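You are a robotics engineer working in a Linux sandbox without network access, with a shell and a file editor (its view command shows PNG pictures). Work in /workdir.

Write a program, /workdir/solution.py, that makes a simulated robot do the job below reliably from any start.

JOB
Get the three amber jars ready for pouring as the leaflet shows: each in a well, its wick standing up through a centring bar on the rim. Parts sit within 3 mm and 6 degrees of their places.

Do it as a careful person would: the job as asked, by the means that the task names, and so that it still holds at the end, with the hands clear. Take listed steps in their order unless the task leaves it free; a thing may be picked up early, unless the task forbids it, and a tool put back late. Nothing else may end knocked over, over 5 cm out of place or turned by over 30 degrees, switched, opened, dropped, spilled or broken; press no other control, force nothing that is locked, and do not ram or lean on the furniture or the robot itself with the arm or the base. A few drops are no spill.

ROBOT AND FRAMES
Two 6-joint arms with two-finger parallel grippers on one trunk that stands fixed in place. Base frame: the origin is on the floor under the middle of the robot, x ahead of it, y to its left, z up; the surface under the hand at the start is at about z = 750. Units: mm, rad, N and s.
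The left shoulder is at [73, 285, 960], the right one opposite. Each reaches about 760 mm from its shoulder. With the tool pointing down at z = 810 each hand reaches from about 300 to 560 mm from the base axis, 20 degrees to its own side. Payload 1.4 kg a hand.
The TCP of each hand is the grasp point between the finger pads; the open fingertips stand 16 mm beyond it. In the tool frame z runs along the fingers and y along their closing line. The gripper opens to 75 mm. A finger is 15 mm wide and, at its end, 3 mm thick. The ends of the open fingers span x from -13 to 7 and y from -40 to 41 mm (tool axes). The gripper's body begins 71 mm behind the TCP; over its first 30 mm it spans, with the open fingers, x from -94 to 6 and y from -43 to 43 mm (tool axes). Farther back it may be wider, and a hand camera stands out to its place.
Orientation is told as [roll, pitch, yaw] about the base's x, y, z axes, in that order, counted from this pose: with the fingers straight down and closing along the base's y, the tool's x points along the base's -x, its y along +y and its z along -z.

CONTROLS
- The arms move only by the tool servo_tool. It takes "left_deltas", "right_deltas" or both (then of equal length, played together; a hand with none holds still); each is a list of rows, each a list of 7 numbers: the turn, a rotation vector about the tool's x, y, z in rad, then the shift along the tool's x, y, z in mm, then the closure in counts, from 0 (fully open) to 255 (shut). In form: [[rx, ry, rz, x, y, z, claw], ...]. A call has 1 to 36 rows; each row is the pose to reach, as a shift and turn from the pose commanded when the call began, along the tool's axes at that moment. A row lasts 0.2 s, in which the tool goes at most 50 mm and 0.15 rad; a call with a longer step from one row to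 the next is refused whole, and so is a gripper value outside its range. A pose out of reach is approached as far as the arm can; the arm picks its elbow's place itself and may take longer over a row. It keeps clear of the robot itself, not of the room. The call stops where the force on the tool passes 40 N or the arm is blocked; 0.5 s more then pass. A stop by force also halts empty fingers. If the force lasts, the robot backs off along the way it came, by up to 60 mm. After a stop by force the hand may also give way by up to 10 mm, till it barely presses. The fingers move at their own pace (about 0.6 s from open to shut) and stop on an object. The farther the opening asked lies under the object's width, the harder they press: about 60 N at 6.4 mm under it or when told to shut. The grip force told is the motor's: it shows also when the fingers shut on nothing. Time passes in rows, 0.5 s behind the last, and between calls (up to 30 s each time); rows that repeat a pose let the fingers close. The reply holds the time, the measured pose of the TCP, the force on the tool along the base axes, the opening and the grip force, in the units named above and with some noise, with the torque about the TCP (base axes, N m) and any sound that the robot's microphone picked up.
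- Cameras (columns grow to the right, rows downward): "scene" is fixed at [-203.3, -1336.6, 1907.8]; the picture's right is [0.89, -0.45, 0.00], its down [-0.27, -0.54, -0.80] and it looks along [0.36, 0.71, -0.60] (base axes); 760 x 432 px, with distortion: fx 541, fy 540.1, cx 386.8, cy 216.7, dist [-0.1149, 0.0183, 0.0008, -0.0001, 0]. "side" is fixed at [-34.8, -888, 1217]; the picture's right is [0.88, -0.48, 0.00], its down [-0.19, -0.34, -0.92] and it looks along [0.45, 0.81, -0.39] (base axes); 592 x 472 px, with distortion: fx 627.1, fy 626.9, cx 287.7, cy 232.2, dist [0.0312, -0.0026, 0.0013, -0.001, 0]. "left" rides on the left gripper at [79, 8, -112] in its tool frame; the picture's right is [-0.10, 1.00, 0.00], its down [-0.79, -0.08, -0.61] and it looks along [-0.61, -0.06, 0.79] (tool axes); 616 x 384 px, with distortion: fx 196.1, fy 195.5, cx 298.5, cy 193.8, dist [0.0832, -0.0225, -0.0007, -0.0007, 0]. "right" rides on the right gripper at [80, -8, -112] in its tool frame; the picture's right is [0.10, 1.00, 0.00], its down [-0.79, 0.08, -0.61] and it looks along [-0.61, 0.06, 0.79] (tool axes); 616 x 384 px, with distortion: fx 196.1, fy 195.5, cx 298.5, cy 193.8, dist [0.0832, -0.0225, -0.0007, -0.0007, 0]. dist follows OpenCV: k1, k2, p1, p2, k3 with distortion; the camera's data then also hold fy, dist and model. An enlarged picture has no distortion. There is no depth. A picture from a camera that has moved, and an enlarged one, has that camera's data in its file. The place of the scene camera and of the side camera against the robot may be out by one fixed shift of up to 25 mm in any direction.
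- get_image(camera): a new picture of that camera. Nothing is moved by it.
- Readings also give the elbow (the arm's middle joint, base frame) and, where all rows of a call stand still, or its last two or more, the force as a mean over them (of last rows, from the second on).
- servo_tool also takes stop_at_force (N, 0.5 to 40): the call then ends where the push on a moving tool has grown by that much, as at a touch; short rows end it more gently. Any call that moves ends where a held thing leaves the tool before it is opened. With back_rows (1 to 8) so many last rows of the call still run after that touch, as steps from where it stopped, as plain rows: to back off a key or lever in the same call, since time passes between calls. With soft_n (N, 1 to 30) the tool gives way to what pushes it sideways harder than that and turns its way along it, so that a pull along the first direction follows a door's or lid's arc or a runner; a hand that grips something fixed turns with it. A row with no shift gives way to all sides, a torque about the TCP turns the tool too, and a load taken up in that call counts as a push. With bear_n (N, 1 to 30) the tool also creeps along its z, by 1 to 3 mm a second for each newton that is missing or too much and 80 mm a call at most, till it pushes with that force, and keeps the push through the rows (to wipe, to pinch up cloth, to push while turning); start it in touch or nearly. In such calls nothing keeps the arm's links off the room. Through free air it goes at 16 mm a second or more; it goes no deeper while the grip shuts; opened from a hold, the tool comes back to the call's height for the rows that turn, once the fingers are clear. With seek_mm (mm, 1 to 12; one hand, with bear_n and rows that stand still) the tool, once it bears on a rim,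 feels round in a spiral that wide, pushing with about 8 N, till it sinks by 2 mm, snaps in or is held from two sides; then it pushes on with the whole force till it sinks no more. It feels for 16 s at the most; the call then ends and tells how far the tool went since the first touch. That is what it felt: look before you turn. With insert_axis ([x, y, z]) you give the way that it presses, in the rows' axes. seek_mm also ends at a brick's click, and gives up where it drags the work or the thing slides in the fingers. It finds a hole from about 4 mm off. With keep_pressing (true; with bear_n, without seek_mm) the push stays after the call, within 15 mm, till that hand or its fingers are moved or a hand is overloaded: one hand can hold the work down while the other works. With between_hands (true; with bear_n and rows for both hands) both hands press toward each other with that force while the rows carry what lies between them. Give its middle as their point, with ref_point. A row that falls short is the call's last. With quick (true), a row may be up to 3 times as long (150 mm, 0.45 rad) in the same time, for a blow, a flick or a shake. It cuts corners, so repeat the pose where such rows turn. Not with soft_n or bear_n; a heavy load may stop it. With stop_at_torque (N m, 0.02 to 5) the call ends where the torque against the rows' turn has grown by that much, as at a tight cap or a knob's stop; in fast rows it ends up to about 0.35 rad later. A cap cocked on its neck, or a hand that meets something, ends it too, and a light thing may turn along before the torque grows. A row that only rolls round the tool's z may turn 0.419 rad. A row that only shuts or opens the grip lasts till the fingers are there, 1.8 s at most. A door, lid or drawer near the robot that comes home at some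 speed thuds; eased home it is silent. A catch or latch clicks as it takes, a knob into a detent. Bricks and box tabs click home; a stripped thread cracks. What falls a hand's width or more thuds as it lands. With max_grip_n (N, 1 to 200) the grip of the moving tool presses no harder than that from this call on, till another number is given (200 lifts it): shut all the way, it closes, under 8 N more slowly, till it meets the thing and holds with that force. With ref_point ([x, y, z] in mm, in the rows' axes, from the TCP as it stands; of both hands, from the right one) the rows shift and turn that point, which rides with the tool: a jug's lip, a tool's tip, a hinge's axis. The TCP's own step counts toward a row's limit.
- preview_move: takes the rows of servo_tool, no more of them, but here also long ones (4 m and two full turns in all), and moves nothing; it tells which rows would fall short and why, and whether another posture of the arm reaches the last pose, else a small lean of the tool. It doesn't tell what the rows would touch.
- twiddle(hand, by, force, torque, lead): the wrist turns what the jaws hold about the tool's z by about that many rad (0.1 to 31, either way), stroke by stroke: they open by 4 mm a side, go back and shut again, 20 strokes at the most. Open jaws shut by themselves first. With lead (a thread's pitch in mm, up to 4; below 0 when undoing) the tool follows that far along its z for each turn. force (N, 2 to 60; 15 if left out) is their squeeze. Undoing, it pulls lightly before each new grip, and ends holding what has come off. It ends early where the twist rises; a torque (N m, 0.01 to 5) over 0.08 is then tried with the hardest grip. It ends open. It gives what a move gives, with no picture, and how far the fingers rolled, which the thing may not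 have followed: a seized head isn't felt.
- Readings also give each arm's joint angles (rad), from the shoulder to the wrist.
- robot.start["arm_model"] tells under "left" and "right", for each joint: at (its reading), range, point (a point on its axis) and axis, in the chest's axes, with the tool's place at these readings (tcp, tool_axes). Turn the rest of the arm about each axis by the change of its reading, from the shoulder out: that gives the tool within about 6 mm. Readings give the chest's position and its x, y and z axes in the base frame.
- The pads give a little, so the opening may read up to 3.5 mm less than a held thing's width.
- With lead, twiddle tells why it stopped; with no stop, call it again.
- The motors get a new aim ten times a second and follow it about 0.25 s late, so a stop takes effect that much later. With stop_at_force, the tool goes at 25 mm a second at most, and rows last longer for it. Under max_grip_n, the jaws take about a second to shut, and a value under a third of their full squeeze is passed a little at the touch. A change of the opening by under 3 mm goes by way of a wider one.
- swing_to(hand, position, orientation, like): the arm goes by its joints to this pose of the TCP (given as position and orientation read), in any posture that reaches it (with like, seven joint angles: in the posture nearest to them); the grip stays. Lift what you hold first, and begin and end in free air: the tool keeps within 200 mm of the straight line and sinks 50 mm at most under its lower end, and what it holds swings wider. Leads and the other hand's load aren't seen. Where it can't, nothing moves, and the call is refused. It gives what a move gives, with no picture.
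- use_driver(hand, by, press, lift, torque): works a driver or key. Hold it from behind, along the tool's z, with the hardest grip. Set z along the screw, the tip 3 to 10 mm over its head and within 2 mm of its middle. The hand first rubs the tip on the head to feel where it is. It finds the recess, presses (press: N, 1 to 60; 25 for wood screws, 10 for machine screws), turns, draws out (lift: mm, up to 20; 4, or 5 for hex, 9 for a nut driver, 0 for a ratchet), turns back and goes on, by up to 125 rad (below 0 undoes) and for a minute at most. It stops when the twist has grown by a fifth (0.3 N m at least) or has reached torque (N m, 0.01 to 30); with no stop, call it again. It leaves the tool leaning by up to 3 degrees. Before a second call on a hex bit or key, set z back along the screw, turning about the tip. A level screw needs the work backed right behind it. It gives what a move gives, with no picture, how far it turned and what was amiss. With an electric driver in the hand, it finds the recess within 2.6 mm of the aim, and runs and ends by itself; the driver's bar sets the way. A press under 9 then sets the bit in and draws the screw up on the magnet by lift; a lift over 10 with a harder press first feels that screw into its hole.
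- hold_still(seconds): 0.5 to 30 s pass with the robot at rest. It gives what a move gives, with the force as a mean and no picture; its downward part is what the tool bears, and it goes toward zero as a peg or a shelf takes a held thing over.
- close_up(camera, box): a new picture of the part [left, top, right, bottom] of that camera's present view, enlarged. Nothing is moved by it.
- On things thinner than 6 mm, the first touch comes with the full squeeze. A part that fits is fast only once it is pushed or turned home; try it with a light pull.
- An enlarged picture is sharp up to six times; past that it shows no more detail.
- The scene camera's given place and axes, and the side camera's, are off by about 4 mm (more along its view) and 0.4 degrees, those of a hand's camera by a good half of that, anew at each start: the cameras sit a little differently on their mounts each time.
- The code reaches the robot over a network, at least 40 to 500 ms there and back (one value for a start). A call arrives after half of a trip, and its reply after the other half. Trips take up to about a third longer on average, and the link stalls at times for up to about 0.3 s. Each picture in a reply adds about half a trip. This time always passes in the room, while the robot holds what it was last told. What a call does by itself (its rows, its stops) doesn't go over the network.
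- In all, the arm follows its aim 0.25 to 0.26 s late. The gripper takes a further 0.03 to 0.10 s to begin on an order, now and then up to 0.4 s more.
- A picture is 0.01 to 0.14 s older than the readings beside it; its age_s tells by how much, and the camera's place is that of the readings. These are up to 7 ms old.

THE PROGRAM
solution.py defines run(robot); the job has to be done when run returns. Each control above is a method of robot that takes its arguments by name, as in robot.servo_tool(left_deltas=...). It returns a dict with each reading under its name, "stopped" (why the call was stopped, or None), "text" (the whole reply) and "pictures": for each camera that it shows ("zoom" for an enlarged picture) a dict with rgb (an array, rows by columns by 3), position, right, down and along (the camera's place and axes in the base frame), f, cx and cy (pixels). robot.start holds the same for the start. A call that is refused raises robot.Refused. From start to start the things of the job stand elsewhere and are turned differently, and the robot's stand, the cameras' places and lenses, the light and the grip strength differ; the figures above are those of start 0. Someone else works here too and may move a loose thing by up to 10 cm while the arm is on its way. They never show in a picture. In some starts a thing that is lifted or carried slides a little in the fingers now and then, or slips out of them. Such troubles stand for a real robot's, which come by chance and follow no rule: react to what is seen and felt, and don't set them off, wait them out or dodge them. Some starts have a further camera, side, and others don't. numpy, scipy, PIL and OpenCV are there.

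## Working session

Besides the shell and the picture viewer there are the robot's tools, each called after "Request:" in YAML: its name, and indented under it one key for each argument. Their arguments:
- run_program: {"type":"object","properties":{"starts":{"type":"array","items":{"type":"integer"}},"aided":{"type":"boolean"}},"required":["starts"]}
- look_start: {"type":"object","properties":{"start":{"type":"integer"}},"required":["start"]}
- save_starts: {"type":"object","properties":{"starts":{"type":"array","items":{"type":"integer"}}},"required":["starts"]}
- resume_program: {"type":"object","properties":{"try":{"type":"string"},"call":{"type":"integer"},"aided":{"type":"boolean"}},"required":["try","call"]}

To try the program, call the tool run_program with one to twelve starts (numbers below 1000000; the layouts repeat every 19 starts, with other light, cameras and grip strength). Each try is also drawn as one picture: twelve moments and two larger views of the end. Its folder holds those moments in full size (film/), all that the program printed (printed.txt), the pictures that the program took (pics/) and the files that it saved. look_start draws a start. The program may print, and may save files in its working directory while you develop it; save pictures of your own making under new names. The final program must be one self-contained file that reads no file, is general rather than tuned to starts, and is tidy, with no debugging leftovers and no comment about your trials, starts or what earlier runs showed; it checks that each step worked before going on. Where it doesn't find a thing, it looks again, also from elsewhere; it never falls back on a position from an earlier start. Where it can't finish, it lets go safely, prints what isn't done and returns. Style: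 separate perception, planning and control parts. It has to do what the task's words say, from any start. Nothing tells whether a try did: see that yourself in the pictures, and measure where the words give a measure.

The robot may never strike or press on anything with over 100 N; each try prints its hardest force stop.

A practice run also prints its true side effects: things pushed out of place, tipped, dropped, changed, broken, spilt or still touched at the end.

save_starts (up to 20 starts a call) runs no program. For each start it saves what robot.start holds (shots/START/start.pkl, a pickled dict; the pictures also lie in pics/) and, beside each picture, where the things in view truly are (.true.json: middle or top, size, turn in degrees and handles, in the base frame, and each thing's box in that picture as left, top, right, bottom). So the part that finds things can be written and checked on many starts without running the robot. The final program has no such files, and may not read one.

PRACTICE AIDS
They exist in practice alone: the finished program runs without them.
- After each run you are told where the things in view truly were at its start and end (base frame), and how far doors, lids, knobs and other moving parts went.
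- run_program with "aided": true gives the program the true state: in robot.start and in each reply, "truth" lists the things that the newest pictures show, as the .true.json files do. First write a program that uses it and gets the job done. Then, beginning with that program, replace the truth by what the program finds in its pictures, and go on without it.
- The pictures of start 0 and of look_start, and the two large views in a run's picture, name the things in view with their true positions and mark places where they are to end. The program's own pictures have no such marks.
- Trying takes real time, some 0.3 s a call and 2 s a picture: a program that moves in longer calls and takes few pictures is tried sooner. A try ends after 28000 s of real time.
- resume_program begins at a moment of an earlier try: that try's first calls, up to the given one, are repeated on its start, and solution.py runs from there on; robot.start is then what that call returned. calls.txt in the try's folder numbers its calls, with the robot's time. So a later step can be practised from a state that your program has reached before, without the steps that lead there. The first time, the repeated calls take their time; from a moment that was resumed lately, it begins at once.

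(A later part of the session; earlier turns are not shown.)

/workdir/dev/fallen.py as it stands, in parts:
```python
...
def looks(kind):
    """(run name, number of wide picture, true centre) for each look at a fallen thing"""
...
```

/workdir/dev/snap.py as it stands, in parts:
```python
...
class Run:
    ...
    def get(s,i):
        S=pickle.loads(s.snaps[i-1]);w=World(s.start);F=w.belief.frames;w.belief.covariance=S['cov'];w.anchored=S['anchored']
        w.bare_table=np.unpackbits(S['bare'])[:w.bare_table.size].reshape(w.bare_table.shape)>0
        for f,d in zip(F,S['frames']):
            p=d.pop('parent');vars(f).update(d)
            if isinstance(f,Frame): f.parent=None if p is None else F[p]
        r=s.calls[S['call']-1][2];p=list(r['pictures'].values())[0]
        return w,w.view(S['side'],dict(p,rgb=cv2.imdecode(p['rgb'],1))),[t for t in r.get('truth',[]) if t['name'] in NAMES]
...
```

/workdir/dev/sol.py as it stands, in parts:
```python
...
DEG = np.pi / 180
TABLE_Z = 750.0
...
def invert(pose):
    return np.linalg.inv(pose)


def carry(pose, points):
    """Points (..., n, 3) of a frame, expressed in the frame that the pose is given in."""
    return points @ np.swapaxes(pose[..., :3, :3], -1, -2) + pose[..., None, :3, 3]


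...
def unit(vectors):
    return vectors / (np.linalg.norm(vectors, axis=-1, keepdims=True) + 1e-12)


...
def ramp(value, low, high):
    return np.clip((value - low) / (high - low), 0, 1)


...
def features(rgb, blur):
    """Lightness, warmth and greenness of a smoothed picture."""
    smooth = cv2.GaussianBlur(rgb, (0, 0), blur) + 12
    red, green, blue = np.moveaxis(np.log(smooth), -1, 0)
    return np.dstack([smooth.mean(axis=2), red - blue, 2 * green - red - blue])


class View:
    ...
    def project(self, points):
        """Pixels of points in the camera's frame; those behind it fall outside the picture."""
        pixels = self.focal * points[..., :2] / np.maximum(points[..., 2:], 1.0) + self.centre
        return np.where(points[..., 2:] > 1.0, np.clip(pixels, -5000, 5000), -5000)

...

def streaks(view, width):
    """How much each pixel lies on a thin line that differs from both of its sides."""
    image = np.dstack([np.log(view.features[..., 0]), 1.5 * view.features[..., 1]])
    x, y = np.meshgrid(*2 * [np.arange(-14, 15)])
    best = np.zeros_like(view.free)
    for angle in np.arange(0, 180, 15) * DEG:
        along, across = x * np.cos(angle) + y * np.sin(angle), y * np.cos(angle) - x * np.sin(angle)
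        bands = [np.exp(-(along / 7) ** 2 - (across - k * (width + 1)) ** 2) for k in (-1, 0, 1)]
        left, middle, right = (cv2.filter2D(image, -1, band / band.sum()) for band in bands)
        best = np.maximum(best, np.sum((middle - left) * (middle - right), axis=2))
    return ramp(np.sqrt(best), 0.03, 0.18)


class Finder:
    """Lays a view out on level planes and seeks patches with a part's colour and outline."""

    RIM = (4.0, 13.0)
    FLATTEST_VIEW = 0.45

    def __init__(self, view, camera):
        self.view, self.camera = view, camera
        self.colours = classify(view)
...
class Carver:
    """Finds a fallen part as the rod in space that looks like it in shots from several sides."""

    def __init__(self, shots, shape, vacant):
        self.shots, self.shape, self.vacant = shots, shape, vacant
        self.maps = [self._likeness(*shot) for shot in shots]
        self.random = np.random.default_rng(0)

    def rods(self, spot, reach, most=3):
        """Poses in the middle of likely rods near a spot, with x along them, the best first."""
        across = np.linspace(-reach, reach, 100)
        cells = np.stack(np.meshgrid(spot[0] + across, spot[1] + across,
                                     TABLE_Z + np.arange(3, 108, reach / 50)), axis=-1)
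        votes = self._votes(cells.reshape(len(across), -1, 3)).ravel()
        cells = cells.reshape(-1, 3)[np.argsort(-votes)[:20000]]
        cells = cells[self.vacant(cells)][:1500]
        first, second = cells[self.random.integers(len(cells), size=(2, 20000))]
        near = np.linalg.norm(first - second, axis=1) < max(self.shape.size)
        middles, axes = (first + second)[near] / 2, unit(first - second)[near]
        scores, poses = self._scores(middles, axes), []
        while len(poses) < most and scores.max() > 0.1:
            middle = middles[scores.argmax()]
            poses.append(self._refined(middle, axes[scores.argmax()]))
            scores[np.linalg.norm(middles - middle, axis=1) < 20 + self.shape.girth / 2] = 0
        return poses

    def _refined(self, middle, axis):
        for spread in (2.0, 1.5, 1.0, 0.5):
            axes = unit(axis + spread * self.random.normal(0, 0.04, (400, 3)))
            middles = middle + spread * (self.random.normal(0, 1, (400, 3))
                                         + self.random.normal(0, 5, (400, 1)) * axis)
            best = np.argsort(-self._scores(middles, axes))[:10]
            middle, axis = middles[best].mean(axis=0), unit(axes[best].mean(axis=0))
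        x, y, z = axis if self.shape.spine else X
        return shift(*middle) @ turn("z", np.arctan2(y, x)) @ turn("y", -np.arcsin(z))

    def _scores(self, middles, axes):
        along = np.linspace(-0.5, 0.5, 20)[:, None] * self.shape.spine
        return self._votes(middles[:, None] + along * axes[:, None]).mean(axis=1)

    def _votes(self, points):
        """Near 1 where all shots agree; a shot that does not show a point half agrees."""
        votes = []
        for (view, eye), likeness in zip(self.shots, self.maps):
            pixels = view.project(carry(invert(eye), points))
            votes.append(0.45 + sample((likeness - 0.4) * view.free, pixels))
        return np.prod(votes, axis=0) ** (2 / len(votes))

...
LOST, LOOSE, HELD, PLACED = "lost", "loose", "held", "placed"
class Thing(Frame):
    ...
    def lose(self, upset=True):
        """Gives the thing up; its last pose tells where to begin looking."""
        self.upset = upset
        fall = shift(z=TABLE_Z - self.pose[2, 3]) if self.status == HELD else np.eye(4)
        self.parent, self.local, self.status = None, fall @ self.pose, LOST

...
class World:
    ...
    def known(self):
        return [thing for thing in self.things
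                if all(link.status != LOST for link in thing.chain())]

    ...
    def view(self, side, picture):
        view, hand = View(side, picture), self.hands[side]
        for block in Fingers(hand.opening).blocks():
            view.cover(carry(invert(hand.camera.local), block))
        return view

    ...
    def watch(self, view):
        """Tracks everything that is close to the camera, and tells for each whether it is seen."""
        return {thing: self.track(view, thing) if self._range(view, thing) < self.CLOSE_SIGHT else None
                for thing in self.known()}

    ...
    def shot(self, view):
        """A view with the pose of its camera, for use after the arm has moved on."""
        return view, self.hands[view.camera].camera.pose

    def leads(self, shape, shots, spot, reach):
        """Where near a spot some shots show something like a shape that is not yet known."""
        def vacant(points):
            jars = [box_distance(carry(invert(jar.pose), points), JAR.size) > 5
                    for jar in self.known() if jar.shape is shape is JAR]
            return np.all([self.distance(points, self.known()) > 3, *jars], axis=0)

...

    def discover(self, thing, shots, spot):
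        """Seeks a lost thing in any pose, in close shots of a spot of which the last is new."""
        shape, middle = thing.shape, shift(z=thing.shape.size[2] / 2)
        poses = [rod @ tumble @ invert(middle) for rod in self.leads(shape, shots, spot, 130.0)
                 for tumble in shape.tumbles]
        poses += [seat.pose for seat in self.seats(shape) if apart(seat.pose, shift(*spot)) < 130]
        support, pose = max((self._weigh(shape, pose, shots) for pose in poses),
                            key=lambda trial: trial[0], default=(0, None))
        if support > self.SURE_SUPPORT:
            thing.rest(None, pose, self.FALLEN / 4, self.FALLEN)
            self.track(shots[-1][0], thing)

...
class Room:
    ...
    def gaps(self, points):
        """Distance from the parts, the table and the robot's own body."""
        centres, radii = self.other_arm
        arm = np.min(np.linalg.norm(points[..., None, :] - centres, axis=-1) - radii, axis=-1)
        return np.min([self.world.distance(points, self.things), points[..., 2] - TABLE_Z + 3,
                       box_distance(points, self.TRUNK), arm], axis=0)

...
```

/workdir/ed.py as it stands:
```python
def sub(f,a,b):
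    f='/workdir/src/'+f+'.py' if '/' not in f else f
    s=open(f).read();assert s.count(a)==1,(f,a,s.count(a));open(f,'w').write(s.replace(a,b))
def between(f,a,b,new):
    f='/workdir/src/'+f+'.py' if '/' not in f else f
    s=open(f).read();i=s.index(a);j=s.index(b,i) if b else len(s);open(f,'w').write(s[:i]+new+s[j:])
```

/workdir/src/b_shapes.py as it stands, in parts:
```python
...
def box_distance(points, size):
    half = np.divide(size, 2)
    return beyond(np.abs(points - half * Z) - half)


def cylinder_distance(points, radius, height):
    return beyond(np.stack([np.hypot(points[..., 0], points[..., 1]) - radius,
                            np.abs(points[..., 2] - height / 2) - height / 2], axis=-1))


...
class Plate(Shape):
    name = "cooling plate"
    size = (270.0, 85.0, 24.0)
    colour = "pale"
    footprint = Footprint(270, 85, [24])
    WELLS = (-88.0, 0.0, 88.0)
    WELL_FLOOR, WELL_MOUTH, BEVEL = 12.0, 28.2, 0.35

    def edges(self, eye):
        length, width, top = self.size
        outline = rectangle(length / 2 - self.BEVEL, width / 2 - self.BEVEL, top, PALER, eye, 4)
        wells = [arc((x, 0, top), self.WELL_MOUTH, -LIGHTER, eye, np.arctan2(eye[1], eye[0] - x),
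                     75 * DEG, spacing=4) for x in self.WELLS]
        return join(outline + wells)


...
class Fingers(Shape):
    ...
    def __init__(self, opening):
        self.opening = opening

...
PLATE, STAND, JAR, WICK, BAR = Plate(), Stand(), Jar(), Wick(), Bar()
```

```bash
cd /workdir && for f in build.py dev/hook.py dev/snap.py dev/smoke.py dev/fallen.py dev/t3.py dev/mess.py dev/t1.py ctx.sh ed.py; do echo "#### $f"; cat $f; done
```

```text
#### build.py
import glob,sys
parts=[open(f).read().strip('\n') for f in sorted(glob.glob('/workdir/src/*.py'))]
s='\n\n\n'.join(parts)+'\n'
open('/workdir/dev/sol.py','w').write(s)
extra=''.join('\n\n'+open('/workdir/dev/'+a+'.py').read() for a in sys.argv[1:])
open('/workdir/solution.py','w').write(s+extra)
#### dev/hook.py
# ---- debugging hooks (development only) ----
import pickle,traceback,os,time
np.set_printoptions(suppress=True,linewidth=200,precision=1)
_N={'amber votive jar':JAR,'cooling plate':PLATE,'teal centring bar':BAR,'wick stand':STAND,'waxed votive wick':WICK}
class _D: snaps=[];wall={};txt=[];calls=[];truth=[];t=0;npic=0;im=None;world=None;fits=[];out='.';line=''
def _log(*a):
    _flush();_D.txt.append('%3d %4.0f '%(len(_D.calls),_D.t)+' '.join(str(x) for x in a))
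def _flush():
    if _D.line: _D.txt.append('%3d       '%len(_D.calls)+_D.line);_D.line=''
    if _D.im is not None: cv2.imwrite(_D.out+'/ov%03d.jpg'%_D.npic,_D.im[...,::-1],[1,92]);_D.im=None
def _v(a): return '('+','.join('%.1f'%x for x in a)+')'
class _Rec:
    def __init__(s,r): s.r=r;s.start=r.start;s.Refused=r.Refused
    def __getattr__(s,n):
        def f(**k):
            _flush()
            t0=time.time()
            try: r=getattr(s.r,n)(**k);_D.wall[n]=round(_D.wall.get(n,0)+time.time()-t0,1)
            except s.Refused as e: _D.calls.append((n,k,str(e)));_log('REFUSED',n,e);raise
            q=dict(r)
            if q.get('pictures'): q['pictures']={c:dict(p,rgb=cv2.imencode('.png',np.asarray(p['rgb']))[1]) for c,p in q['pictures'].items()};_D.truth=r.get('truth',[])
            _D.calls.append((n,k,q));_D.t=r.get('t',_D.t)
            ex=[l for l in r['text'].split('\n') if not l.startswith(('t:','left_','right_','chest','left joints','right joints','taken','stops so far','stopped in')) and 'times; it has' not in l]
            if ex or r['stopped']: _log('REPLY',n,r['stopped'],ex)
            return r
        return f
def _name(t): return t.shape.name.split()[-1]+(str([x for x in _D.world.things if x.shape is t.shape].index(t)) if t.shape in(JAR,WICK,BAR) else '')
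def _truth(t):
    c=t.corners().mean(0);T=[u for u in _D.truth if _N.get(u['name']) is t.shape and 'centre' in u]
    if not T: return ''
    u=min(T,key=lambda u:np.linalg.norm(c-u['centre']));return 'est%s true%s tilt %s z%s yaw %s'%(_v(c),u['centre'],u.get('tilt'),u.get('foot_top_z'),u.get('yaw'))
def _snap(w,side):
    F=w.belief.frames
    return pickle.dumps(dict(call=len(_D.calls),side=side,cov=w.belief.covariance,bare=np.packbits(w.bare_table),anchored=w.anchored,frames=[dict({k:v for k,v in vars(f).items() if k not in('belief','parent','shape','camera','kinematics')},parent=F.index(f.parent) if getattr(f,'parent',None) else None) for f in F]))
def _wrap(cls,name):
    def deco(g):
        f=getattr(cls,name);setattr(cls,name,lambda *a,**k:g(f,*a,**k))
    return deco
@_wrap(World,'view')
def _(f,w,side,p):
    _D.snaps.append(_snap(w,side));v=f(w,side,p);_flush();_D.world=w;_D.npic+=1;_D.im=np.clip(v.rgb,0,255).astype(np.uint8);_D.line='  pic%d f%d'%(_D.npic,v.focal);return v
@_wrap(EdgeFitter,'fit')
def _(f,s):
    r=f(s);_D.fits.append((s,r));return r
@_wrap(World,'track')
def _(f,w,v,t):
    _D.fits=[];h=w.hands[v.camera];before=invert(h.pose)@t.pose;r=f(w,v,t);F=[(s,x) for s,x in _D.fits if x]
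    if F:
        s,x=max(F,key=lambda a:a[1].support);d=np.linalg.norm((invert(h.pose)@t.pose-before)[:3,3])
        _D.line+=' %s%s:%s'%(_name(t),{True:'',False:'!',None:'?'}[r],'/'.join('%d'%(100*x.support) for _,x in F)+('e%d'%(10*x.exposure) if x.exposure<.7 else ''))+('~%.1f'%d if d>1 else '')
        if _D.im is not None:
            for u in s._contour(x.step)[1]: cv2.circle(_D.im,(round(u[0]),round(u[1])),0,{True:(255,0,255),False:(255,0,0),None:(255,255,0)}[r],-1)
    return r
@_wrap(Arm,'lift')
def _(f,a,z,*x,**k):
    p=a.hand.links_at(a.hand.joints)[2];f(a,z,*x,**k);_log('    lift',round(z),'went',_v((a.hand.pose-p)[:3,3]))
for _n in('settle','slide'):
    @_wrap(Arm,_n)
    def _(f,a,tool,*x,_n=_n,**k):
        d0=(tool-a.hand.pose)[:3,3];f(a,tool,*x,**k);_log('   ',_n,_v(d0),'miss',_v((a.hand.pose-tool)[:3,3]),'q',(1e3*(a.hand.joints-a.hand.joints_for(tool))).round().astype(int))
@_wrap(Arm,'shut')
def _(f,a,*x): f(a,*x);_log('    shut',a.hand.opening)
@_wrap(Handler,'pick')
def _(f,h,t,p):
    _log('PICK',_name(t),h.side,_v(t.pose[:3,3]),'tilt %.0f'%(tilt(t.pose)/DEG),'cost %.1f lean %.0f'%(p.cost,180-tilt(p.grasp)/DEG),'q',h.hand.joints_for(t.pose@p.grasp),'open %.0f'%p.opening)
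    r=f(h,t,p);_log('  held',_v(to_step(p.grasp@t.local)[:3]),_truth(t));return r
@_wrap(Handler,'place')
def _(f,h,t,seat,*a):
    par,loc=seat.parent,seat.local;_log('PLACE',_name(t),'on',_name(par) if par else 'table',_v(loc[:3,3]));r=f(h,t,seat,*a)
    _log('  PLACED',_name(t),'%.2f'%seat.misfit(t),_v(to_step(invert(loc)@t.local)*[1,1,1,57,57,57]),_truth(t));return r
@_wrap(Handler,'put_down')
def _(f,h,t,spot): _log('PUT',_name(t),_v(spot[:3,3]));f(h,t,spot);_log('  PUT DOWN',_truth(t))
for _n in('_search','_inspect','_finish'):
    @_wrap(Job,_n)
    def _(f,j,_n=_n):
        _log('JOB',_n,[_name(t) for t in j.world.things if t.status==LOST]);r=f(j);_log('JOB',_n,'->',r,' '.join('%s:%.1f'%(_name(t),min(s.misfit(t) for s in j.world.seats(t.shape))) for t in j.world.things[2:] if _n=='_inspect' and j.world.seats(t.shape)));return r
@_wrap(Trouble,'__init__')
def _(f,e,*a): f(e,*a);_log('TROUBLE',*a)
_run=run
def run(robot):
    t0=time.process_time()
    try: _run(_Rec(robot))
    except BaseException: _log('CRASH',traceback.format_exc());print(traceback.format_exc()[-600:])
    finally:
        _log('END cpu %.0f pictures %d'%(time.process_time()-t0,_D.npic),_D.wall);open(_D.out+'/log.txt','w').write('\n'.join(_D.txt)+'\n')
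        if _D.out=='.': pickle.dump((robot.start,_D.calls,_D.snaps),open('log.pkl','wb'))
#### dev/snap.py
from sol import *
import pickle,glob,sys,time,os
sys.path.append('/workdir');from mont import mont
np.set_printoptions(suppress=True,linewidth=180,precision=1)
NAMES={'amber votive jar':JAR,'cooling plate':PLATE,'teal centring bar':BAR,'wick stand':STAND,'waxed votive wick':WICK}
class Run:
    def __init__(s,name):
        d='/workdir/runs/'+name;s.start,s.calls,s.snaps=pickle.load(open(d+'/re/log.pkl' if os.path.exists(d+'/re/log.pkl') else d+'/log.pkl','rb'));s.n=len(s.snaps)
    def get(s,i):
        S=pickle.loads(s.snaps[i-1]);w=World(s.start);F=w.belief.frames;w.belief.covariance=S['cov'];w.anchored=S['anchored']
        w.bare_table=np.unpackbits(S['bare'])[:w.bare_table.size].reshape(w.bare_table.shape)>0
        for f,d in zip(F,S['frames']):
            p=d.pop('parent');vars(f).update(d)
            if isinstance(f,Frame): f.parent=None if p is None else F[p]
        r=s.calls[S['call']-1][2];p=list(r['pictures'].values())[0]
        return w,w.view(S['side'],dict(p,rgb=cv2.imdecode(p['rgb'],1))),[t for t in r.get('truth',[]) if t['name'] in NAMES]
def draw(w,v,k=1):
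    im=cv2.resize(np.clip(v.rgb,0,255).astype(np.uint8),None,fx=k,fy=k,interpolation=cv2.INTER_CUBIC);cam=w.hands[v.camera].camera.pose
    for t in w.known():
        P=invert(cam)@t.pose
        for u in (v.project(carry(P,t.shape.edges(invert(P)[:3,3]).points))+.5)*k-.5: cv2.circle(im,(round(u[0]),round(u[1])),k//3,(255,0,255),-1)
    return im
def true_of(t,T):
    c=t.corners().mean(0);T=[u for u in T if NAMES[u['name']] is t.shape]
    return min(T,key=lambda u:np.linalg.norm(c-u['centre'])) if T else None
#### dev/smoke.py
# logic test: ideal arms, no vision (every known thing counts as seen)
from snap import *
import sol
class Fake:
    class Refused(Exception): pass
    def __init__(s,r,w):
        s.start=r.start;s.w=w;s.t=0;s.T={k:h.kinematics.forward(h.joints) for k,h in w.hands.items()};s.o={k:75. for k in SIDES}
    def rep(s):
        d=dict(stopped=None,text='',t=s.t)
        for k in SIDES: d[k+'_position']=s.T[k][:3,3];d[k+'_orientation']=Rotation.from_matrix((s.T[k]@FINGERS_DOWN)[:3,:3]).as_euler('xyz');d[k+'_opening']=s.o[k]
        return d
    def servo_tool(s,max_grip_n=None,**k):
        (n,rows),=k.items();side=n.split('_')[0];rows=np.array(rows);assert len(rows)<=36
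        d=np.diff(np.vstack([np.zeros(7),rows]),axis=0)
        if np.linalg.norm(d[:,3:6],axis=1).max()>50 or np.linalg.norm(d[:,:3],axis=1).max()>.155: print('LONG ROW',np.linalg.norm(d[:,3:6],axis=1).max(),np.linalg.norm(d[:,:3],axis=1).max())
        s.T[side]=s.T[side]@to_pose(np.r_[rows[-1,3:6],rows[-1,:3]]);s.t+=.2*len(rows)+.8
        o=75*(1-rows[-1,6]/255)
        if o<1:
            t=min(s.w.things[2:],key=lambda t:s.w.distance(s.w.hands[side].pose[None,:3,3],[t])[0]) if s.o[side]>27 and max_grip_n else None
            o=GRIPS[t.shape].width-1 if t else s.o[side]
        s.o[side]=o;return s.rep()
    def swing_to(s,hand,position,orientation,like):
        s.T[hand]=s.w.hands[hand].kinematics.forward(np.delete(like,2));return s.rep()
def play(name,edit=None,pic=11):
    r=Run(name);w,_,_=r.get(pic)
    if edit: edit(w)
    f=Fake(r,w);keep=sol.World;sol.World=lambda s:w;j=Job(f);sol.World=keep;j.surveyed=True
    Arm.look=lambda s,box=None:None;w.explore=lambda v:None;w.watch=lambda v:{t:True for t in w.known()}
    for h in j.handlers.values():
        def pk(t,p,h=h): print(' pick',t.shape.name,h.side,t.pose[:3,3],'tilt %.0f cost %.1f'%(tilt(t.pose)/DEG,p.cost),'lean %.0f'%(180-tilt(t.pose@p.grasp)/DEG));Handler.pick(h,t,p)
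        def pl(t,s,spin,h=h): print('   place',s.parent and s.parent.shape.name,s.pose[:3,3]);Handler.place(h,t,s,spin)
        if edit: h.pick=pk;h.place=pl
    j.run();print('t',f.t)
if __name__=='__main__': play(sys.argv[1])
#### dev/fallen.py
from snap import *
import re
def looks(kind):
    """(run name, number of wide picture, true centre) for each look at a fallen thing"""
    out=[]
    for f in sorted(glob.glob('/workdir/runs/014*/log.txt')):
        L=open(f).read().split('\n')
        for i,l in enumerate(L):
            if ' LOOK ' in l and kind in l: out.append((f.split('/')[-2],int(re.search(r'pic(\d+)',L[i+1]).group(1)),np.array(re.findall(r'-?\d+',l.split('[')[1]),float)))
    return out
#### dev/t3.py
from fallen import *
kind=sys.argv[1];shape=dict(jar=JAR,wick=WICK,bar=BAR)[kind];done=set();cache={}
for n,i,c in looks(kind):
    if (n,tuple(c)) in done: continue
    done.add((n,tuple(c)))
    if n not in cache:
        r=Run(n);first=min(x[1] for x in looks('') if x[0]==n);S=[]
        for k in range(first+1,r.n+1,2):
            w,v,T=r.get(k)
            for t in w.things[2:]:
                if t.status!=PLACED: t.lose()
            w.watch(v);S.append((k,w,w.shot(v),T))
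        cache={n:S}
    S=cache[n];own=[s for s in S if s[0]==i+1][0]
    ok=[s for s in S if s[2][0].camera==own[2][0].camera and (np.abs(s[2][0].project(carry(invert(s[2][1]),c[None]))[0]-[308,170])<[240,130]).all()]
    ok=sorted(ok,key=lambda s:abs(s[0]-i-2))[:4];w=ok[-1][1];shots=[s[2] for s in ok]
    t=[x for x in w.parts[shape] if x.status==LOST or np.linalg.norm(x.corners().mean(0)-c)<10];t=min(t,key=lambda x:x.status==LOST);was=t.status;t.lose()
    sc=[];f=w._weigh;w._weigh=lambda *a:(sc.append(World._weigh(w,*a)),sc[-1])[1]
    t0=time.process_time();w.discover(t,shots,c+[20,-20,0]);u=true_of(t,own[3]);u0=min(own[3],key=lambda u:np.linalg.norm(c-u['centre']))
    riv=[s for s,p in sc if np.linalg.norm(carry(p,shape.corners()).mean(0)-t.corners().mean(0))<25 and p[:3,2]@t.pose[:3,2]<.9]
    near=[s for s,p in sc if np.linalg.norm(carry(p,shape.corners()).mean(0)-c)<7]
    print(n[4:],c,u0['tilt'],len(shots),t.status,'err',t.corners().mean(0)-u['centre'],'tilt %.0f/%d'%(tilt(t.pose)/DEG,u['tilt']),'best %.2f rival %.2f own %.2f'%(max([s for s,p in sc]+[0]),max(riv+[0]),max(near+[0])),'cpu %.0f'%(time.process_time()-t0))
    if was==LOST: t.lose()
    else: t.status=was
#### dev/mess.py
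# development only: upsets things on purpose, to get states for the recovery to be tried on
def _drop(j,part,target,rng,lo=.15,hi=1.0):
    h=j.active;a=h.arm;wp=Room(j.world,h.side).route(h.hand.joints_for(target),part)
    c=np.array([h.hand.joints,*wp]);fine=np.vstack([*np.linspace(c[:-1],c[1:],6,False,axis=1),c[-1:]]);P=a._paced(fine,14.)
    n=max(3,int(len(P)*rng.uniform(lo,hi)));P=P[:n]
    if n>30: a._follow(P[:n-25]);P=P[n-25:]
    st=list(map(to_step,invert(a.forward(a.command))@a.forward(P)));claw=255*(1-(GRIPS[part.shape].width+8)/75)
    rows=[[*s[3:].tolist(),*s[:3].tolist(),255 if i<len(st)-2 else claw] for i,s in enumerate(st)];a.claw=claw
    try: a._take_in(a.robot.servo_tool(**{h.side+'_deltas':rows}),P[-1])
    except Trouble: pass
    _log('DROPPED',_name(part),_v(part.pose[:3,3]));part.lose();h.recover()
def _take(j,parts,seat):
    part,seat,pick=Planner(j.world).assign([p for p in parts if p.status==LOOSE and not j.picks[p]],[seat]);j._pick(part,pick)
    spin=Planner(j.world).place(part,seat.pose)
    return part,shift(z=LANDINGS[part.shape].hover)@seat.pose@(np.eye(4) if spin is None else spin)@invert(part.local) if spin is not None else shift(-40,40,60)@j.active.hand.pose
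def _lay(j,rng):
    w=j.world;part=[p for p in w.jars if p.status==LOOSE and not j.picks[p]][0];pl=Planner(w)
    P=[p for p in pl.picks(JAR,part.pose) if p.cost<30 and 180-tilt(p.grasp)/DEG>33]
    j._pick(part,P[rng.integers(len(P))]);h=j.active
    G=shift(*part.pose[:2,3],TABLE_Z+28)@turn('z',np.arange(0,360,10)*DEG)[:,None]@turn('y',np.array([85,-85])*DEG)@shift(z=-29);G=G.reshape(-1,4,4)
    c=Room(w,h.side).strain(G@invert(part.local),70,50);ok=np.flatnonzero(c<max(30,c.min()+.1));g=G[rng.choice(ok)]@invert(part.local)
    h.go(h.hand.joints_for(shift(z=40)@g));h.arm.slide(g);h.arm.open(75);part.lose();h.arm.lift(50);_log('LAID',_v(part.pose[:3,3]),'axis',_v(part.pose[:3,2]))
def _mess(j):
    w=j.world;rng=np.random.default_rng(int(abs(np.sum(j.active.arm.robot.start['left_contact_force']))*1e3+np.sum(j.active.arm.robot.start['pictures']['left']['rgb'])))
    j._survey()
    def jar():
        part,seat,pick=Planner(w).assign(w.jars,[w.seats(JAR)[rng.integers(3)]]);j._pick(part,pick);j._deliver(part,seat)
    def drop(parts): part,target=_take(j,parts,w.seats(parts[0].shape)[0]);_drop(j,part,target,rng)
    for f in [jar]+[lambda:drop(w.bars)]*3+[lambda:drop(w.wicks)]*3+[lambda:_lay(j,rng)]*2:
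        try: f()
        except Exception as e:
            _log('MESS FAILED',traceback.format_exc()[-300:])
            if j.active.arm.load: j.active.arm.open(60)
            j.active.recover()
def _collect(j):
    _mess(j);w=j.world;r=j.active.arm.robot;r.get_image(camera='scene');T=[u for u in _D.truth if _N.get(u['name']) in(JAR,WICK,BAR)]
    for u in T: _log('TRUE',u)
    for side in SIDES:
        h=j._take_turn(side);h.arm.open(75)
        for u in T:
            if (u['centre'][1]>-20)!=(side=='left'): continue
            c=np.array(u['centre'])
            for q in Planner(w).vantages(side,[*c[:2],TABLE_Z],150.)[:2]:
                h.go(q);_log('LOOK',u['name'],c);w.track(h.arm.look(),w.plate);w.watch(h.arm.look_at(c+50*np.vstack([np.eye(3),-np.eye(3)])))
#### dev/t1.py
from snap import *
import re
# re-run the tracking of every picture of a try from its snapshot and list verdicts that are not True
for name in sys.argv[1:]:
    r=Run(name);t0=time.process_time();E={}
    for i in range(11,min(r.n,130)+1):
        w,v,T=r.get(i)
        for t in w.known():
            zoom=v.focal>200
            if (zoom and w._range(v,t)<330) or (not zoom and t.parent is None):
                f=w._fit(v,t,t.shape)
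                if f and (t.status==HELD or t.shape is WICK): E.setdefault((t.shape.name,t.status),[]).append((f.exposure,f.support))
                if f and f.support<.5: print(name,i,'zoom' if zoom else 'wide',t.shape.name,t.status,'sup %.2f exp %.2f range %d'%(f.support,f.exposure,w._range(v,t)))
    for k,a in E.items(): print(k,len(a),'exp',(100*np.percentile(np.array(a)[:,0],[0,10,50,100])).round(),'sup',(100*np.percentile(np.array(a)[:,1],[0,10,50,100])).round())
    print('cpu',time.process_time()-t0)
#### ctx.sh
#!/bin/bash
# ctx.sh run before after [nth]
f=/workdir/runs/$1/log.txt; n=$(grep -n TROUBLE $f | sed -n "${4:-1}p" | cut -d: -f1); sed -n "$((n-$2)),$((n+$3))p" $f | cut -c1-${W:-170}
#### ed.py
def sub(f,a,b):
    f='/workdir/src/'+f+'.py' if '/' not in f else f
    s=open(f).read();assert s.count(a)==1,(f,a,s.count(a));open(f,'w').write(s.replace(a,b))
def between(f,a,b,new):
    f='/workdir/src/'+f+'.py' if '/' not in f else f
    s=open(f).read();i=s.index(a);j=s.index(b,i) if b else len(s);open(f,'w').write(s[:i]+new+s[j:])
```

```bash
cd /workdir && python build.py hook && cd dev && (python t3.py wick > /tmp/w.txt 2>&1 & python t3.py bar > /tmp/b.txt 2>&1; wait; cat /tmp/w.txt /tmp/b.txt)
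```

```text
start0 [ 319. -258.  755.] 96 4 lost err [ 39.  -43.1  36.5] tilt 0/96 best 0.00 rival 0.00 own 0.00 cpu 4
start0 [ 319. -355.  763.] 93 3 lost err [ 39.1 -43.1  36.5] tilt 0/96 best 0.00 rival 0.00 own 0.00 cpu 3
start0 [ 447. -158.  815.] 0 4 lost err [ 39.1 -43.1  36.5] tilt 0/96 best 0.00 rival 0.00 own 0.00 cpu 4
start1 [521. -86. 815.] 0 4 lost err [ -1.8  25.2 -23.5] tilt 0/0 best 0.00 rival 0.00 own 0.00 cpu 4
start1 [ 512. -142.  801.] 45 4 lost err [ -1.8  25.2 -23.5] tilt 0/0 best 0.00 rival 0.00 own 0.00 cpu 4
start1 [ 567. -202.  791.] 0 4 loose err [ 2.6  4.4 -0.3] tilt 0/0 best 0.97 rival 0.00 own 0.97 cpu 4
start2 [ 422. -172.  786.] 124 4 lost err [-5.5 68.   5.5] tilt 0/124 best 0.00 rival 0.00 own 0.00 cpu 4
start2 [ 430. -179.  793.] 94 4 lost err [-5.5 68.   5.5] tilt 0/124 best 0.00 rival 0.00 own 0.00 cpu 4
start2 [ 493. -119.  755.] 96 4 loose err [ 0.9 -0.9 -0.3] tilt 95/96 best 0.90 rival 0.00 own 0.90 cpu 4
start4 [464. -88. 815.] 0 4 lost err [  4.7  20.7 -23.5] tilt 0/0 best 0.00 rival 0.00 own 0.00 cpu 4
start4 [ 442. -122.  775.] 85 4 loose err [ 3.6 -1.   1.1] tilt 113/113 best 0.91 rival 0.00 own 0.00 cpu 4
start4 [ 524. -101.  767.] 113 4 loose err [ 4.1 -1.1  0.8] tilt 112/113 best 0.92 rival 0.00 own 0.92 cpu 4
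start5 [ 456. -169.  815.] 0 3 lost err [  7.9  29.7 -23.5] tilt 1/0 best 0.57 rival 0.00 own 0.00 cpu 3
start5 [499. -91. 815.] 0 2 lost err [  7.9  29.7 -23.5] tilt 1/0 best 0.65 rival 0.00 own 0.00 cpu 2
start5 [ 575. -177.  766.] 81 4 lost err [  7.9  29.7 -23.5] tilt 1/0 best 0.00 rival 0.00 own 0.00 cpu 3
start7 [ 352. -229.  801.] 0 4 loose err [-0.3  2.3  0.5] tilt 1/0 best 0.90 rival 0.00 own 0.00 cpu 4
start7 [ 393. -207.  791.] 0 4 lost err [ 6.1 20.  -9.5] tilt 0/0 best 0.00 rival 0.00 own 0.00 cpu 4
start7 [ 458. -180.  763.] 86 4 loose err [-0.   1.6 -0.1] tilt 84/86 best 0.88 rival 0.00 own 0.88 cpu 4
start9 [ 462. -160.  777.] 87 4 loose err [-4.7 -1.7  0.3] tilt 2/0 best 0.92 rival 0.00 own 0.00 cpu 4
start9 [ 497. -247.  791.] 0 3 loose err [-3.1 -0.5  0.5] tilt 2/0 best 0.96 rival 0.00 own 0.96 cpu 3
start9 [ 506. -136.  815.] 0 4 loose err [-3.9  0.  -0.3] tilt 1/0 best 0.92 rival 0.00 own 0.92 cpu 4
start0 [ 347. -182.  756.] 0 3 loose err [-2.  -1.3  1.3] tilt 3/0 best 0.92 rival 0.00 own 0.92 cpu 5
start0 [ 526. -100.  756.] 0 4 loose err [-0.6 -0.6 -1.8] tilt 23/23 best 0.78 rival 0.59 own 0.00 cpu 5
start0 [ 466. -113.  770.] 23 4 loose err [-1.9 -1.9 -0.4] tilt 4/0 best 0.88 rival 0.77 own 0.82 cpu 5
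start1 [509. -56. 822.] 7 4 loose err [ 2.9  4.  -1.6] tilt 7/7 best 0.95 rival 0.77 own 0.95 cpu 6
start1 [ 435. -100.  756.] 180 4 loose err [1.5 3.1 0.2] tilt 180/180 best 0.96 rival 0.00 own 0.96 cpu 5
start1 [ 515. -141.  780.] 0 4 loose err [ 4.6  4.8 -2.8] tilt 2/0 best 0.90 rival 0.75 own 0.90 cpu 5
start2 [294. -35. 756.] 0 2 lost err [-15.1  18.7 -13.9] tilt 1/23 best 0.65 rival 0.00 own 0.00 cpu 5
start2 [ 467. -200.  770.] 23 4 loose err [ 1.7 -0.5 -1.4] tilt 23/23 best 0.82 rival 0.00 own 0.82 cpu 5
start2 [ 423. -143.  780.] 0 4 loose err [ 1.9 -0.3 -2.2] tilt 23/23 best 0.84 rival 0.72 own 0.00 cpu 5
start4 [355. -57. 756.] 0 4 loose err [ 4.1 -3.7  0.2] tilt 0/0 best 0.92 rival 0.81 own 0.92 cpu 5
start4 [458. -44. 823.] 7 4 loose err [ 5.  -2.  -1.8] tilt 7/7 best 0.90 rival 0.69 own 0.90 cpu 6
start4 [ 513. -161.  771.] 26 4 loose err [ 5.7 -0.9 -0.5] tilt 25/26 best 0.88 rival 0.66 own 0.88 cpu 5
start5 [ 505. -195.  767.] 90 4 loose err [-1.5 -1.8  0.1] tilt 4/0 best 0.92 rival 0.74 own 0.00 cpu 5
start5 [ 562. -160.  756.] 0 4 lost err [ 10.7   6.7 -11. ] tilt 0/90 best 0.00 rival 0.00 own 0.00 cpu 5
start5 [379. -37. 756.] 0 2 lost err [ 10.8   6.7 -11. ] tilt 0/90 best 0.71 rival 0.00 own 0.00 cpu 4
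start7 [ 235. -138.  756.] 0 2 lost err [-67.5  77.1   0. ] tilt 0/0 best 0.00 rival 0.00 own 0.00 cpu 4
start7 [ 480. -146.  756.] 0 4 loose err [ 0.   3.2 -3. ] tilt 6/7 best 0.93 rival 0.77 own 0.87 cpu 5
start7 [ 362. -142.  823.] 7 4 loose err [ 1.1  2.5 -1.6] tilt 6/7 best 0.94 rival 0.00 own 0.94 cpu 5
start9 [466. -54. 820.] 0 4 loose err [-1.7 -0.7 -1.3] tilt 0/0 best 0.97 rival 0.72 own 0.97 cpu 5
start9 [ 351. -101.  756.] 0 4 lost err [ -4.6   1.6 -63.8] tilt 1/0 best 0.00 rival 0.00 own 0.00 cpu 4
start9 [ 444. -135.  773.] 8 4 loose err [-1.5 -0.9 -1.6] tilt 0/0 best 0.95 rival 0.00 own 0.00 cpu 5
```

```bash
cd /workdir/dev && cat > cases.py <<'EOF'
from fallen import *
def cases(kind,only=None):
    shape=dict(jar=JAR,wick=WICK,bar=BAR)[kind];done=set();cache={};num=-1
    for n,i,c in looks(kind):
        if (n,tuple(c)) in done: continue
        done.add((n,tuple(c)));num+=1
        if only is not None and num not in only: continue
        if n not in cache:
            r=Run(n);first=min(x[1] for x in looks('') if x[0]==n);S=[]
            for k in range(first+1,r.n+1,2):
                w,v,T=r.get(k)
                for t in w.things[2:]:
                    if t.status!=PLACED: t.lose()
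                w.watch(v);S.append((k,w,w.shot(v),T))
            cache={n:S}
        S=cache[n];own=[s for s in S if s[0]==i+1][0]
        ok=[s for s in S if s[2][0].camera==own[2][0].camera and (np.abs(s[2][0].project(carry(invert(s[2][1]),c[None]))[0]-[308,170])<[240,130]).all()]
        ok=sorted(ok,key=lambda s:abs(s[0]-i-2))[:4]
        yield num,n,c,shape,ok[-1][1],[s[2] for s in ok],own[3]
EOF
cat > t7.py <<'EOF'
from cases import *
ims=[]
for num,n,c,shape,w,shots,T in cases(sys.argv[1],[int(a) for a in sys.argv[2:]]):
    rods=w.leads(shape,shots,c+[20,-20,0],130.)
    print(num,n,c,[t.shape.name for t in w.known()])
    for r in rods: print('  rod',r[:3,3],r[:3,0])
    C=Carver(shots,shape,None)
    for (v,eye),m in zip(shots,C.maps):
        im=np.clip(v.rgb,0,255).astype(np.uint8).copy()
        for r,col in zip(rods,[(255,0,0),(0,255,0),(255,255,0)]):
            for u in v.project(carry(invert(eye)@r,np.outer(np.linspace(-.5,.5,8),X)*shape.spine)): cv2.circle(im,(round(u[0]),round(u[1])),2,col,-1)
        u=v.project(carry(invert(eye),c[None]))[0];cv2.circle(im,(round(u[0]),round(u[1])),8,(255,0,255),1)
        ims.append(im);print('   eye',eye[:3,3])
    ims+=[0*im]*(4-len(shots))
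cv2.imwrite('/tmp/a.png',np.vstack([np.hstack(ims[i:i+2]) for i in range(0,len(ims),2)])[...,::-1])
EOF
python t7.py wick 0 3
```

```text
0 014_start0 [ 319. -258.  755.] ['cooling plate', 'wick stand', 'jar']
  rod [ 321.6 -267.1  748.1] [ 0.  -0.7  0.7]
  rod [ 316.8 -258.9  755. ] [ 0.3 -0.9  0.2]
  rod [ 316.4 -241.8  737.5] [-0.4  0.4  0.8]
   eye [ 243.7 -286.5 1011.8]
   eye [ 258.6 -207.3 1011. ]
   eye [ 230.3 -221.4  994.7]
   eye [ 242.1 -340.1 1011.8]
3 014_start1 [521. -86. 815.] ['cooling plate', 'wick stand', 'jar']
  rod [ 497.3 -148.7  832. ] [-0.5  0.3  0.8]
  rod [558.2 -95.7 778.2] [-0.5  0.5  0.7]
  rod [544.6 -94.5 798. ] [-0.5  0.3  0.8]
   eye [ 415.  -155.8  998. ]
   eye [ 407.4  -27.4 1000.1]
   eye [ 400.6 -127.   998.2]
   eye [359.8  21.9 972.5]
```

View /tmp/a.png

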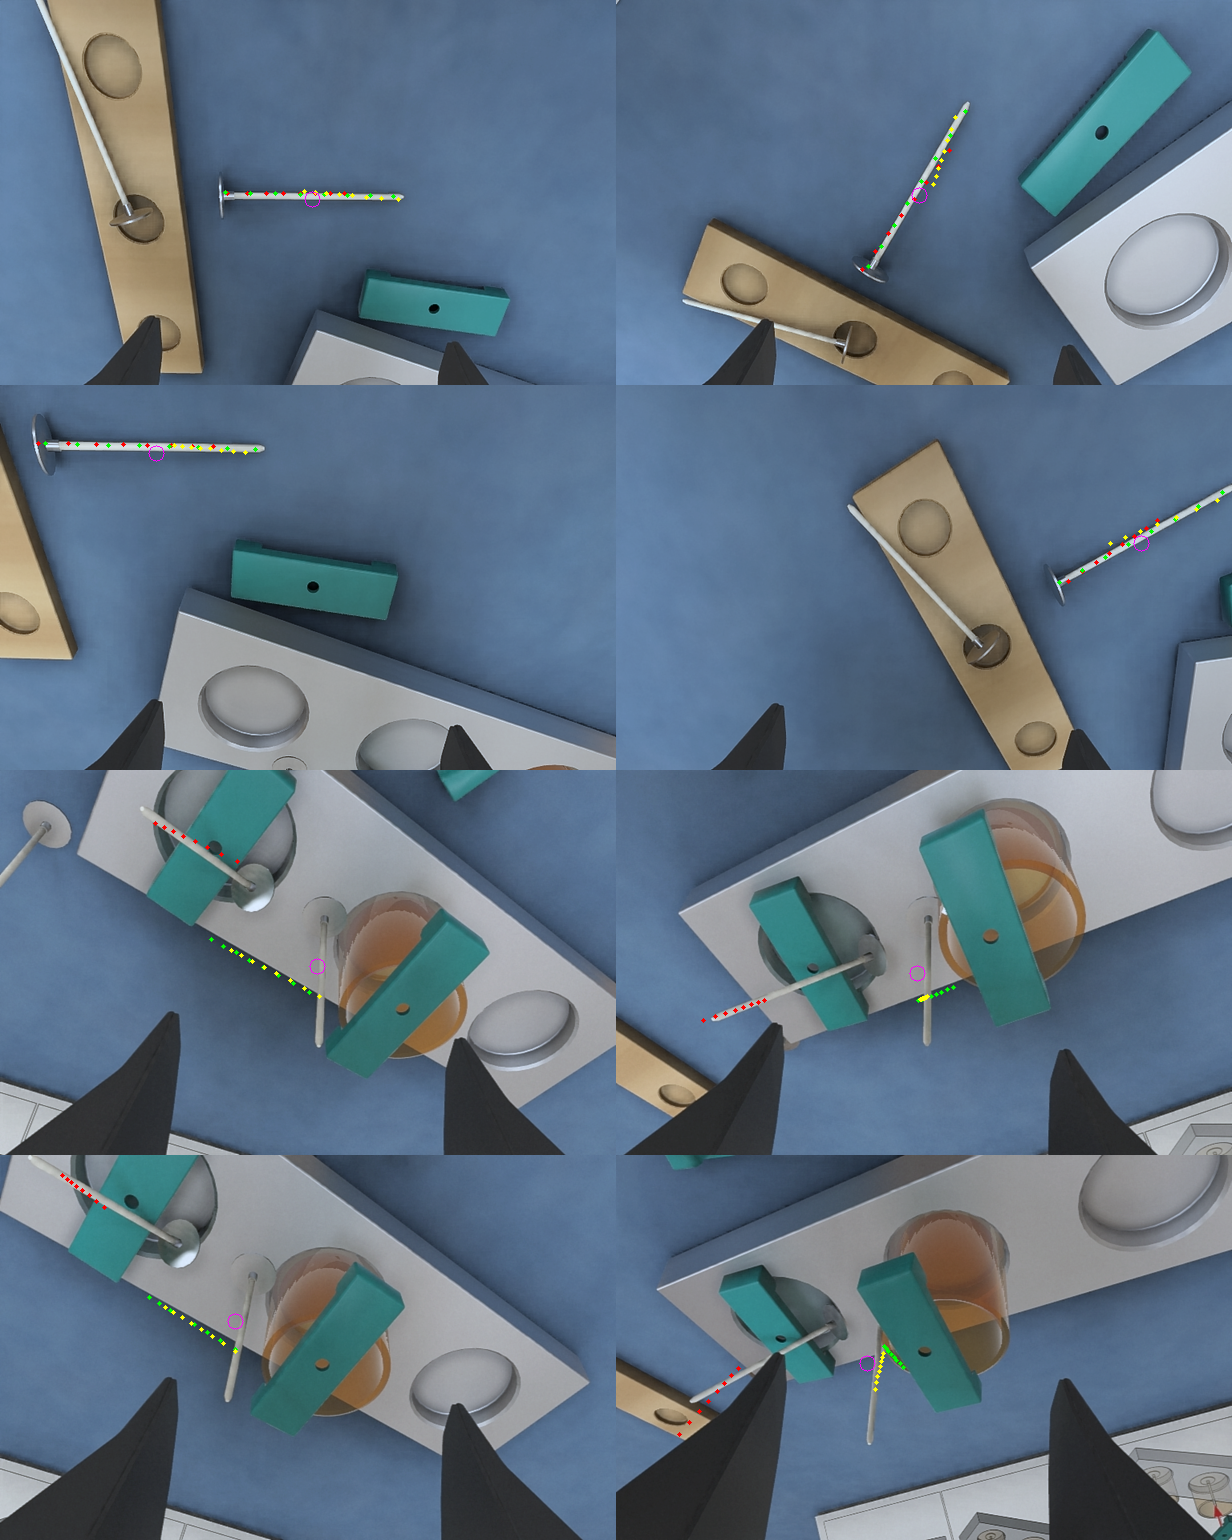

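```bash
cd /workdir && cat > /tmp/e.py <<'EOF'
from ed import *
between('d_finder','def streaks','class Finder','''def streaks(view, width):
    """How much each pixel lies on a thin line that is not blue and differs from both its sides."""
    image = np.dstack([np.log(view.features[..., 0]), 1.5 * view.features[..., 1]])
    x, y = np.meshgrid(*2 * [np.arange(-14, 15)])
    best = np.zeros_like(view.free)
    for angle in np.arange(0, 180, 15) * DEG:
        along, across = x * np.cos(angle) + y * np.sin(angle), y * np.cos(angle) - x * np.sin(angle)
        bands = [np.exp(-(along / 7) ** 2 - (across - k * (width + 1)) ** 2) for k in (-1, 0, 1)]
        left, middle, right = (cv2.filter2D(image, -1, band / band.sum()) for band in bands)
        best = np.maximum(best, np.sum((middle - left) * (middle - right), axis=2))
    return ramp(np.sqrt(best), 0.03, 0.15) * ramp(view.features[..., 1], -0.32, -0.2)


''')
between('d_finder','    def rods(self','    def _refined','''    def rods(self, spot, reach, most=4):
        """Poses in the middle of likely rods near a spot, with x along them, the best first."""
        across = np.linspace(-reach, reach, 100)
        cells = np.stack(np.meshgrid(spot[0] + across, spot[1] + across,
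                                     TABLE_Z + np.arange(3, 108, reach / 50)), axis=-1)
        votes = self._votes(cells.reshape(len(across), -1, 3)).ravel()
        cells = cells.reshape(-1, 3)[np.argsort(-votes)[:20000]]
        cells = cells[self.gaps(cells) > 3][:1500]
        first, second = cells[self.random.integers(len(cells), size=(2, 20000))]
        middles = np.vstack([(first + second) / 2, cells])
        axes = np.vstack([unit(first - second), 0 * cells + Z])
        scores, poses = self._scores(middles, axes), []
        while len(poses) < most and scores.max() > 0.1:
            middle = middles[scores.argmax()]
            poses.append(self._refined(middle, axes[scores.argmax()]))
            scores[np.linalg.norm(middles - middle, axis=1) < 20 + self.shape.girth / 2] = 0
        return poses

''')
sub('d_finder','''    def __init__(self, shots, shape, vacant):
        self.shots, self.shape, self.vacant = shots, shape, vacant''','''    def __init__(self, shots, shape, gaps):
        self.shots, self.shape, self.gaps = shots, shape, gaps''')
between('d_finder','    def _scores','    def _votes','''    def _scores(self, middles, axes):
        """A rod has to lie in free space, and one seen end on proves little."""
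        along = np.linspace(-0.5, 0.5, 20)[:, None] * self.shape.spine
        points = middles[:, None] + along * axes[:, None]
        broadside = np.mean([np.linalg.norm(np.cross(axes, unit(middles - eye[:3, 3])), axis=1)
                             for _, eye in self.shots], axis=0) if self.shape.spine else 1
        free = ramp(self.gaps(points[:, [0, 6, 13, -1]]).min(axis=1), -8, 0)
        return self._votes(points).mean(axis=1) * np.sqrt(broadside) * free

''')
between('f_world','        def vacant(points):','    def discover','''        def gaps(points):
            twins = [box_distance(carry(invert(thing.pose), points), shape.size) - 2
                     for thing in self.known() if thing.shape is shape]
            return np.min([self.distance(points, self.known()), points[..., 2] - TABLE_Z + 1,
                           *twins], axis=0)

        return Carver(shots, shape, gaps).rods(spot, reach)

''')
# wells and pockets in the distance fields
sub('b_shapes','''    WELL_FLOOR, WELL_MOUTH, BEVEL = 12.0, 28.2, 0.35

''','''    WELL_FLOOR, WELL_MOUTH, BEVEL = 12.0, 28.2, 0.35

    def distance(self, points):
        nearest = np.clip(np.round(points[..., :1] / self.WELLS[-1]), -1, 1) * self.WELLS[-1]
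        well = cylinder_distance(points - nearest * X - self.WELL_FLOOR * Z, self.WELL_MOUTH, 50)
        return np.maximum(super().distance(points), -well)

''')
EOF
python /tmp/e.py 2>&1 || PYTHONPATH=/workdir python /tmp/e.py; grep -n "def distance" -A4 src/b_shapes.py | head -30
```

```text
77:    def distance(self, points):
78-        return box_distance(points, self.size)
79-
80-    def corners(self):
81-        return np.array([[x, y, z] for x in (-0.5, 0.5) for y in (-0.5, 0.5)
--
103:    def distance(self, points):
104-        nearest = np.clip(np.round(points[..., :1] / self.WELLS[-1]), -1, 1) * self.WELLS[-1]
105-        well = cylinder_distance(points - nearest * X - self.WELL_FLOOR * Z, self.WELL_MOUTH, 50)
106-        return np.maximum(super().distance(points), -well)
107-
--
145:    def distance(self, points):
146-        return np.maximum(cylinder_distance(points, self.RADIUS, self.HEIGHT),
147-                          -cylinder_distance(points - self.FLOOR * Z, self.MOUTH, 2 * self.HEIGHT))
148-
149-    def edges(self, eye):
--
175:    def distance(self, points):
176-        return np.minimum(cylinder_distance(points, self.STEM, self.HEIGHT),
177-                          cylinder_distance(points, self.TAB, 2 * self.TAB_TOP))
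178-
179-    def hull(self):
```

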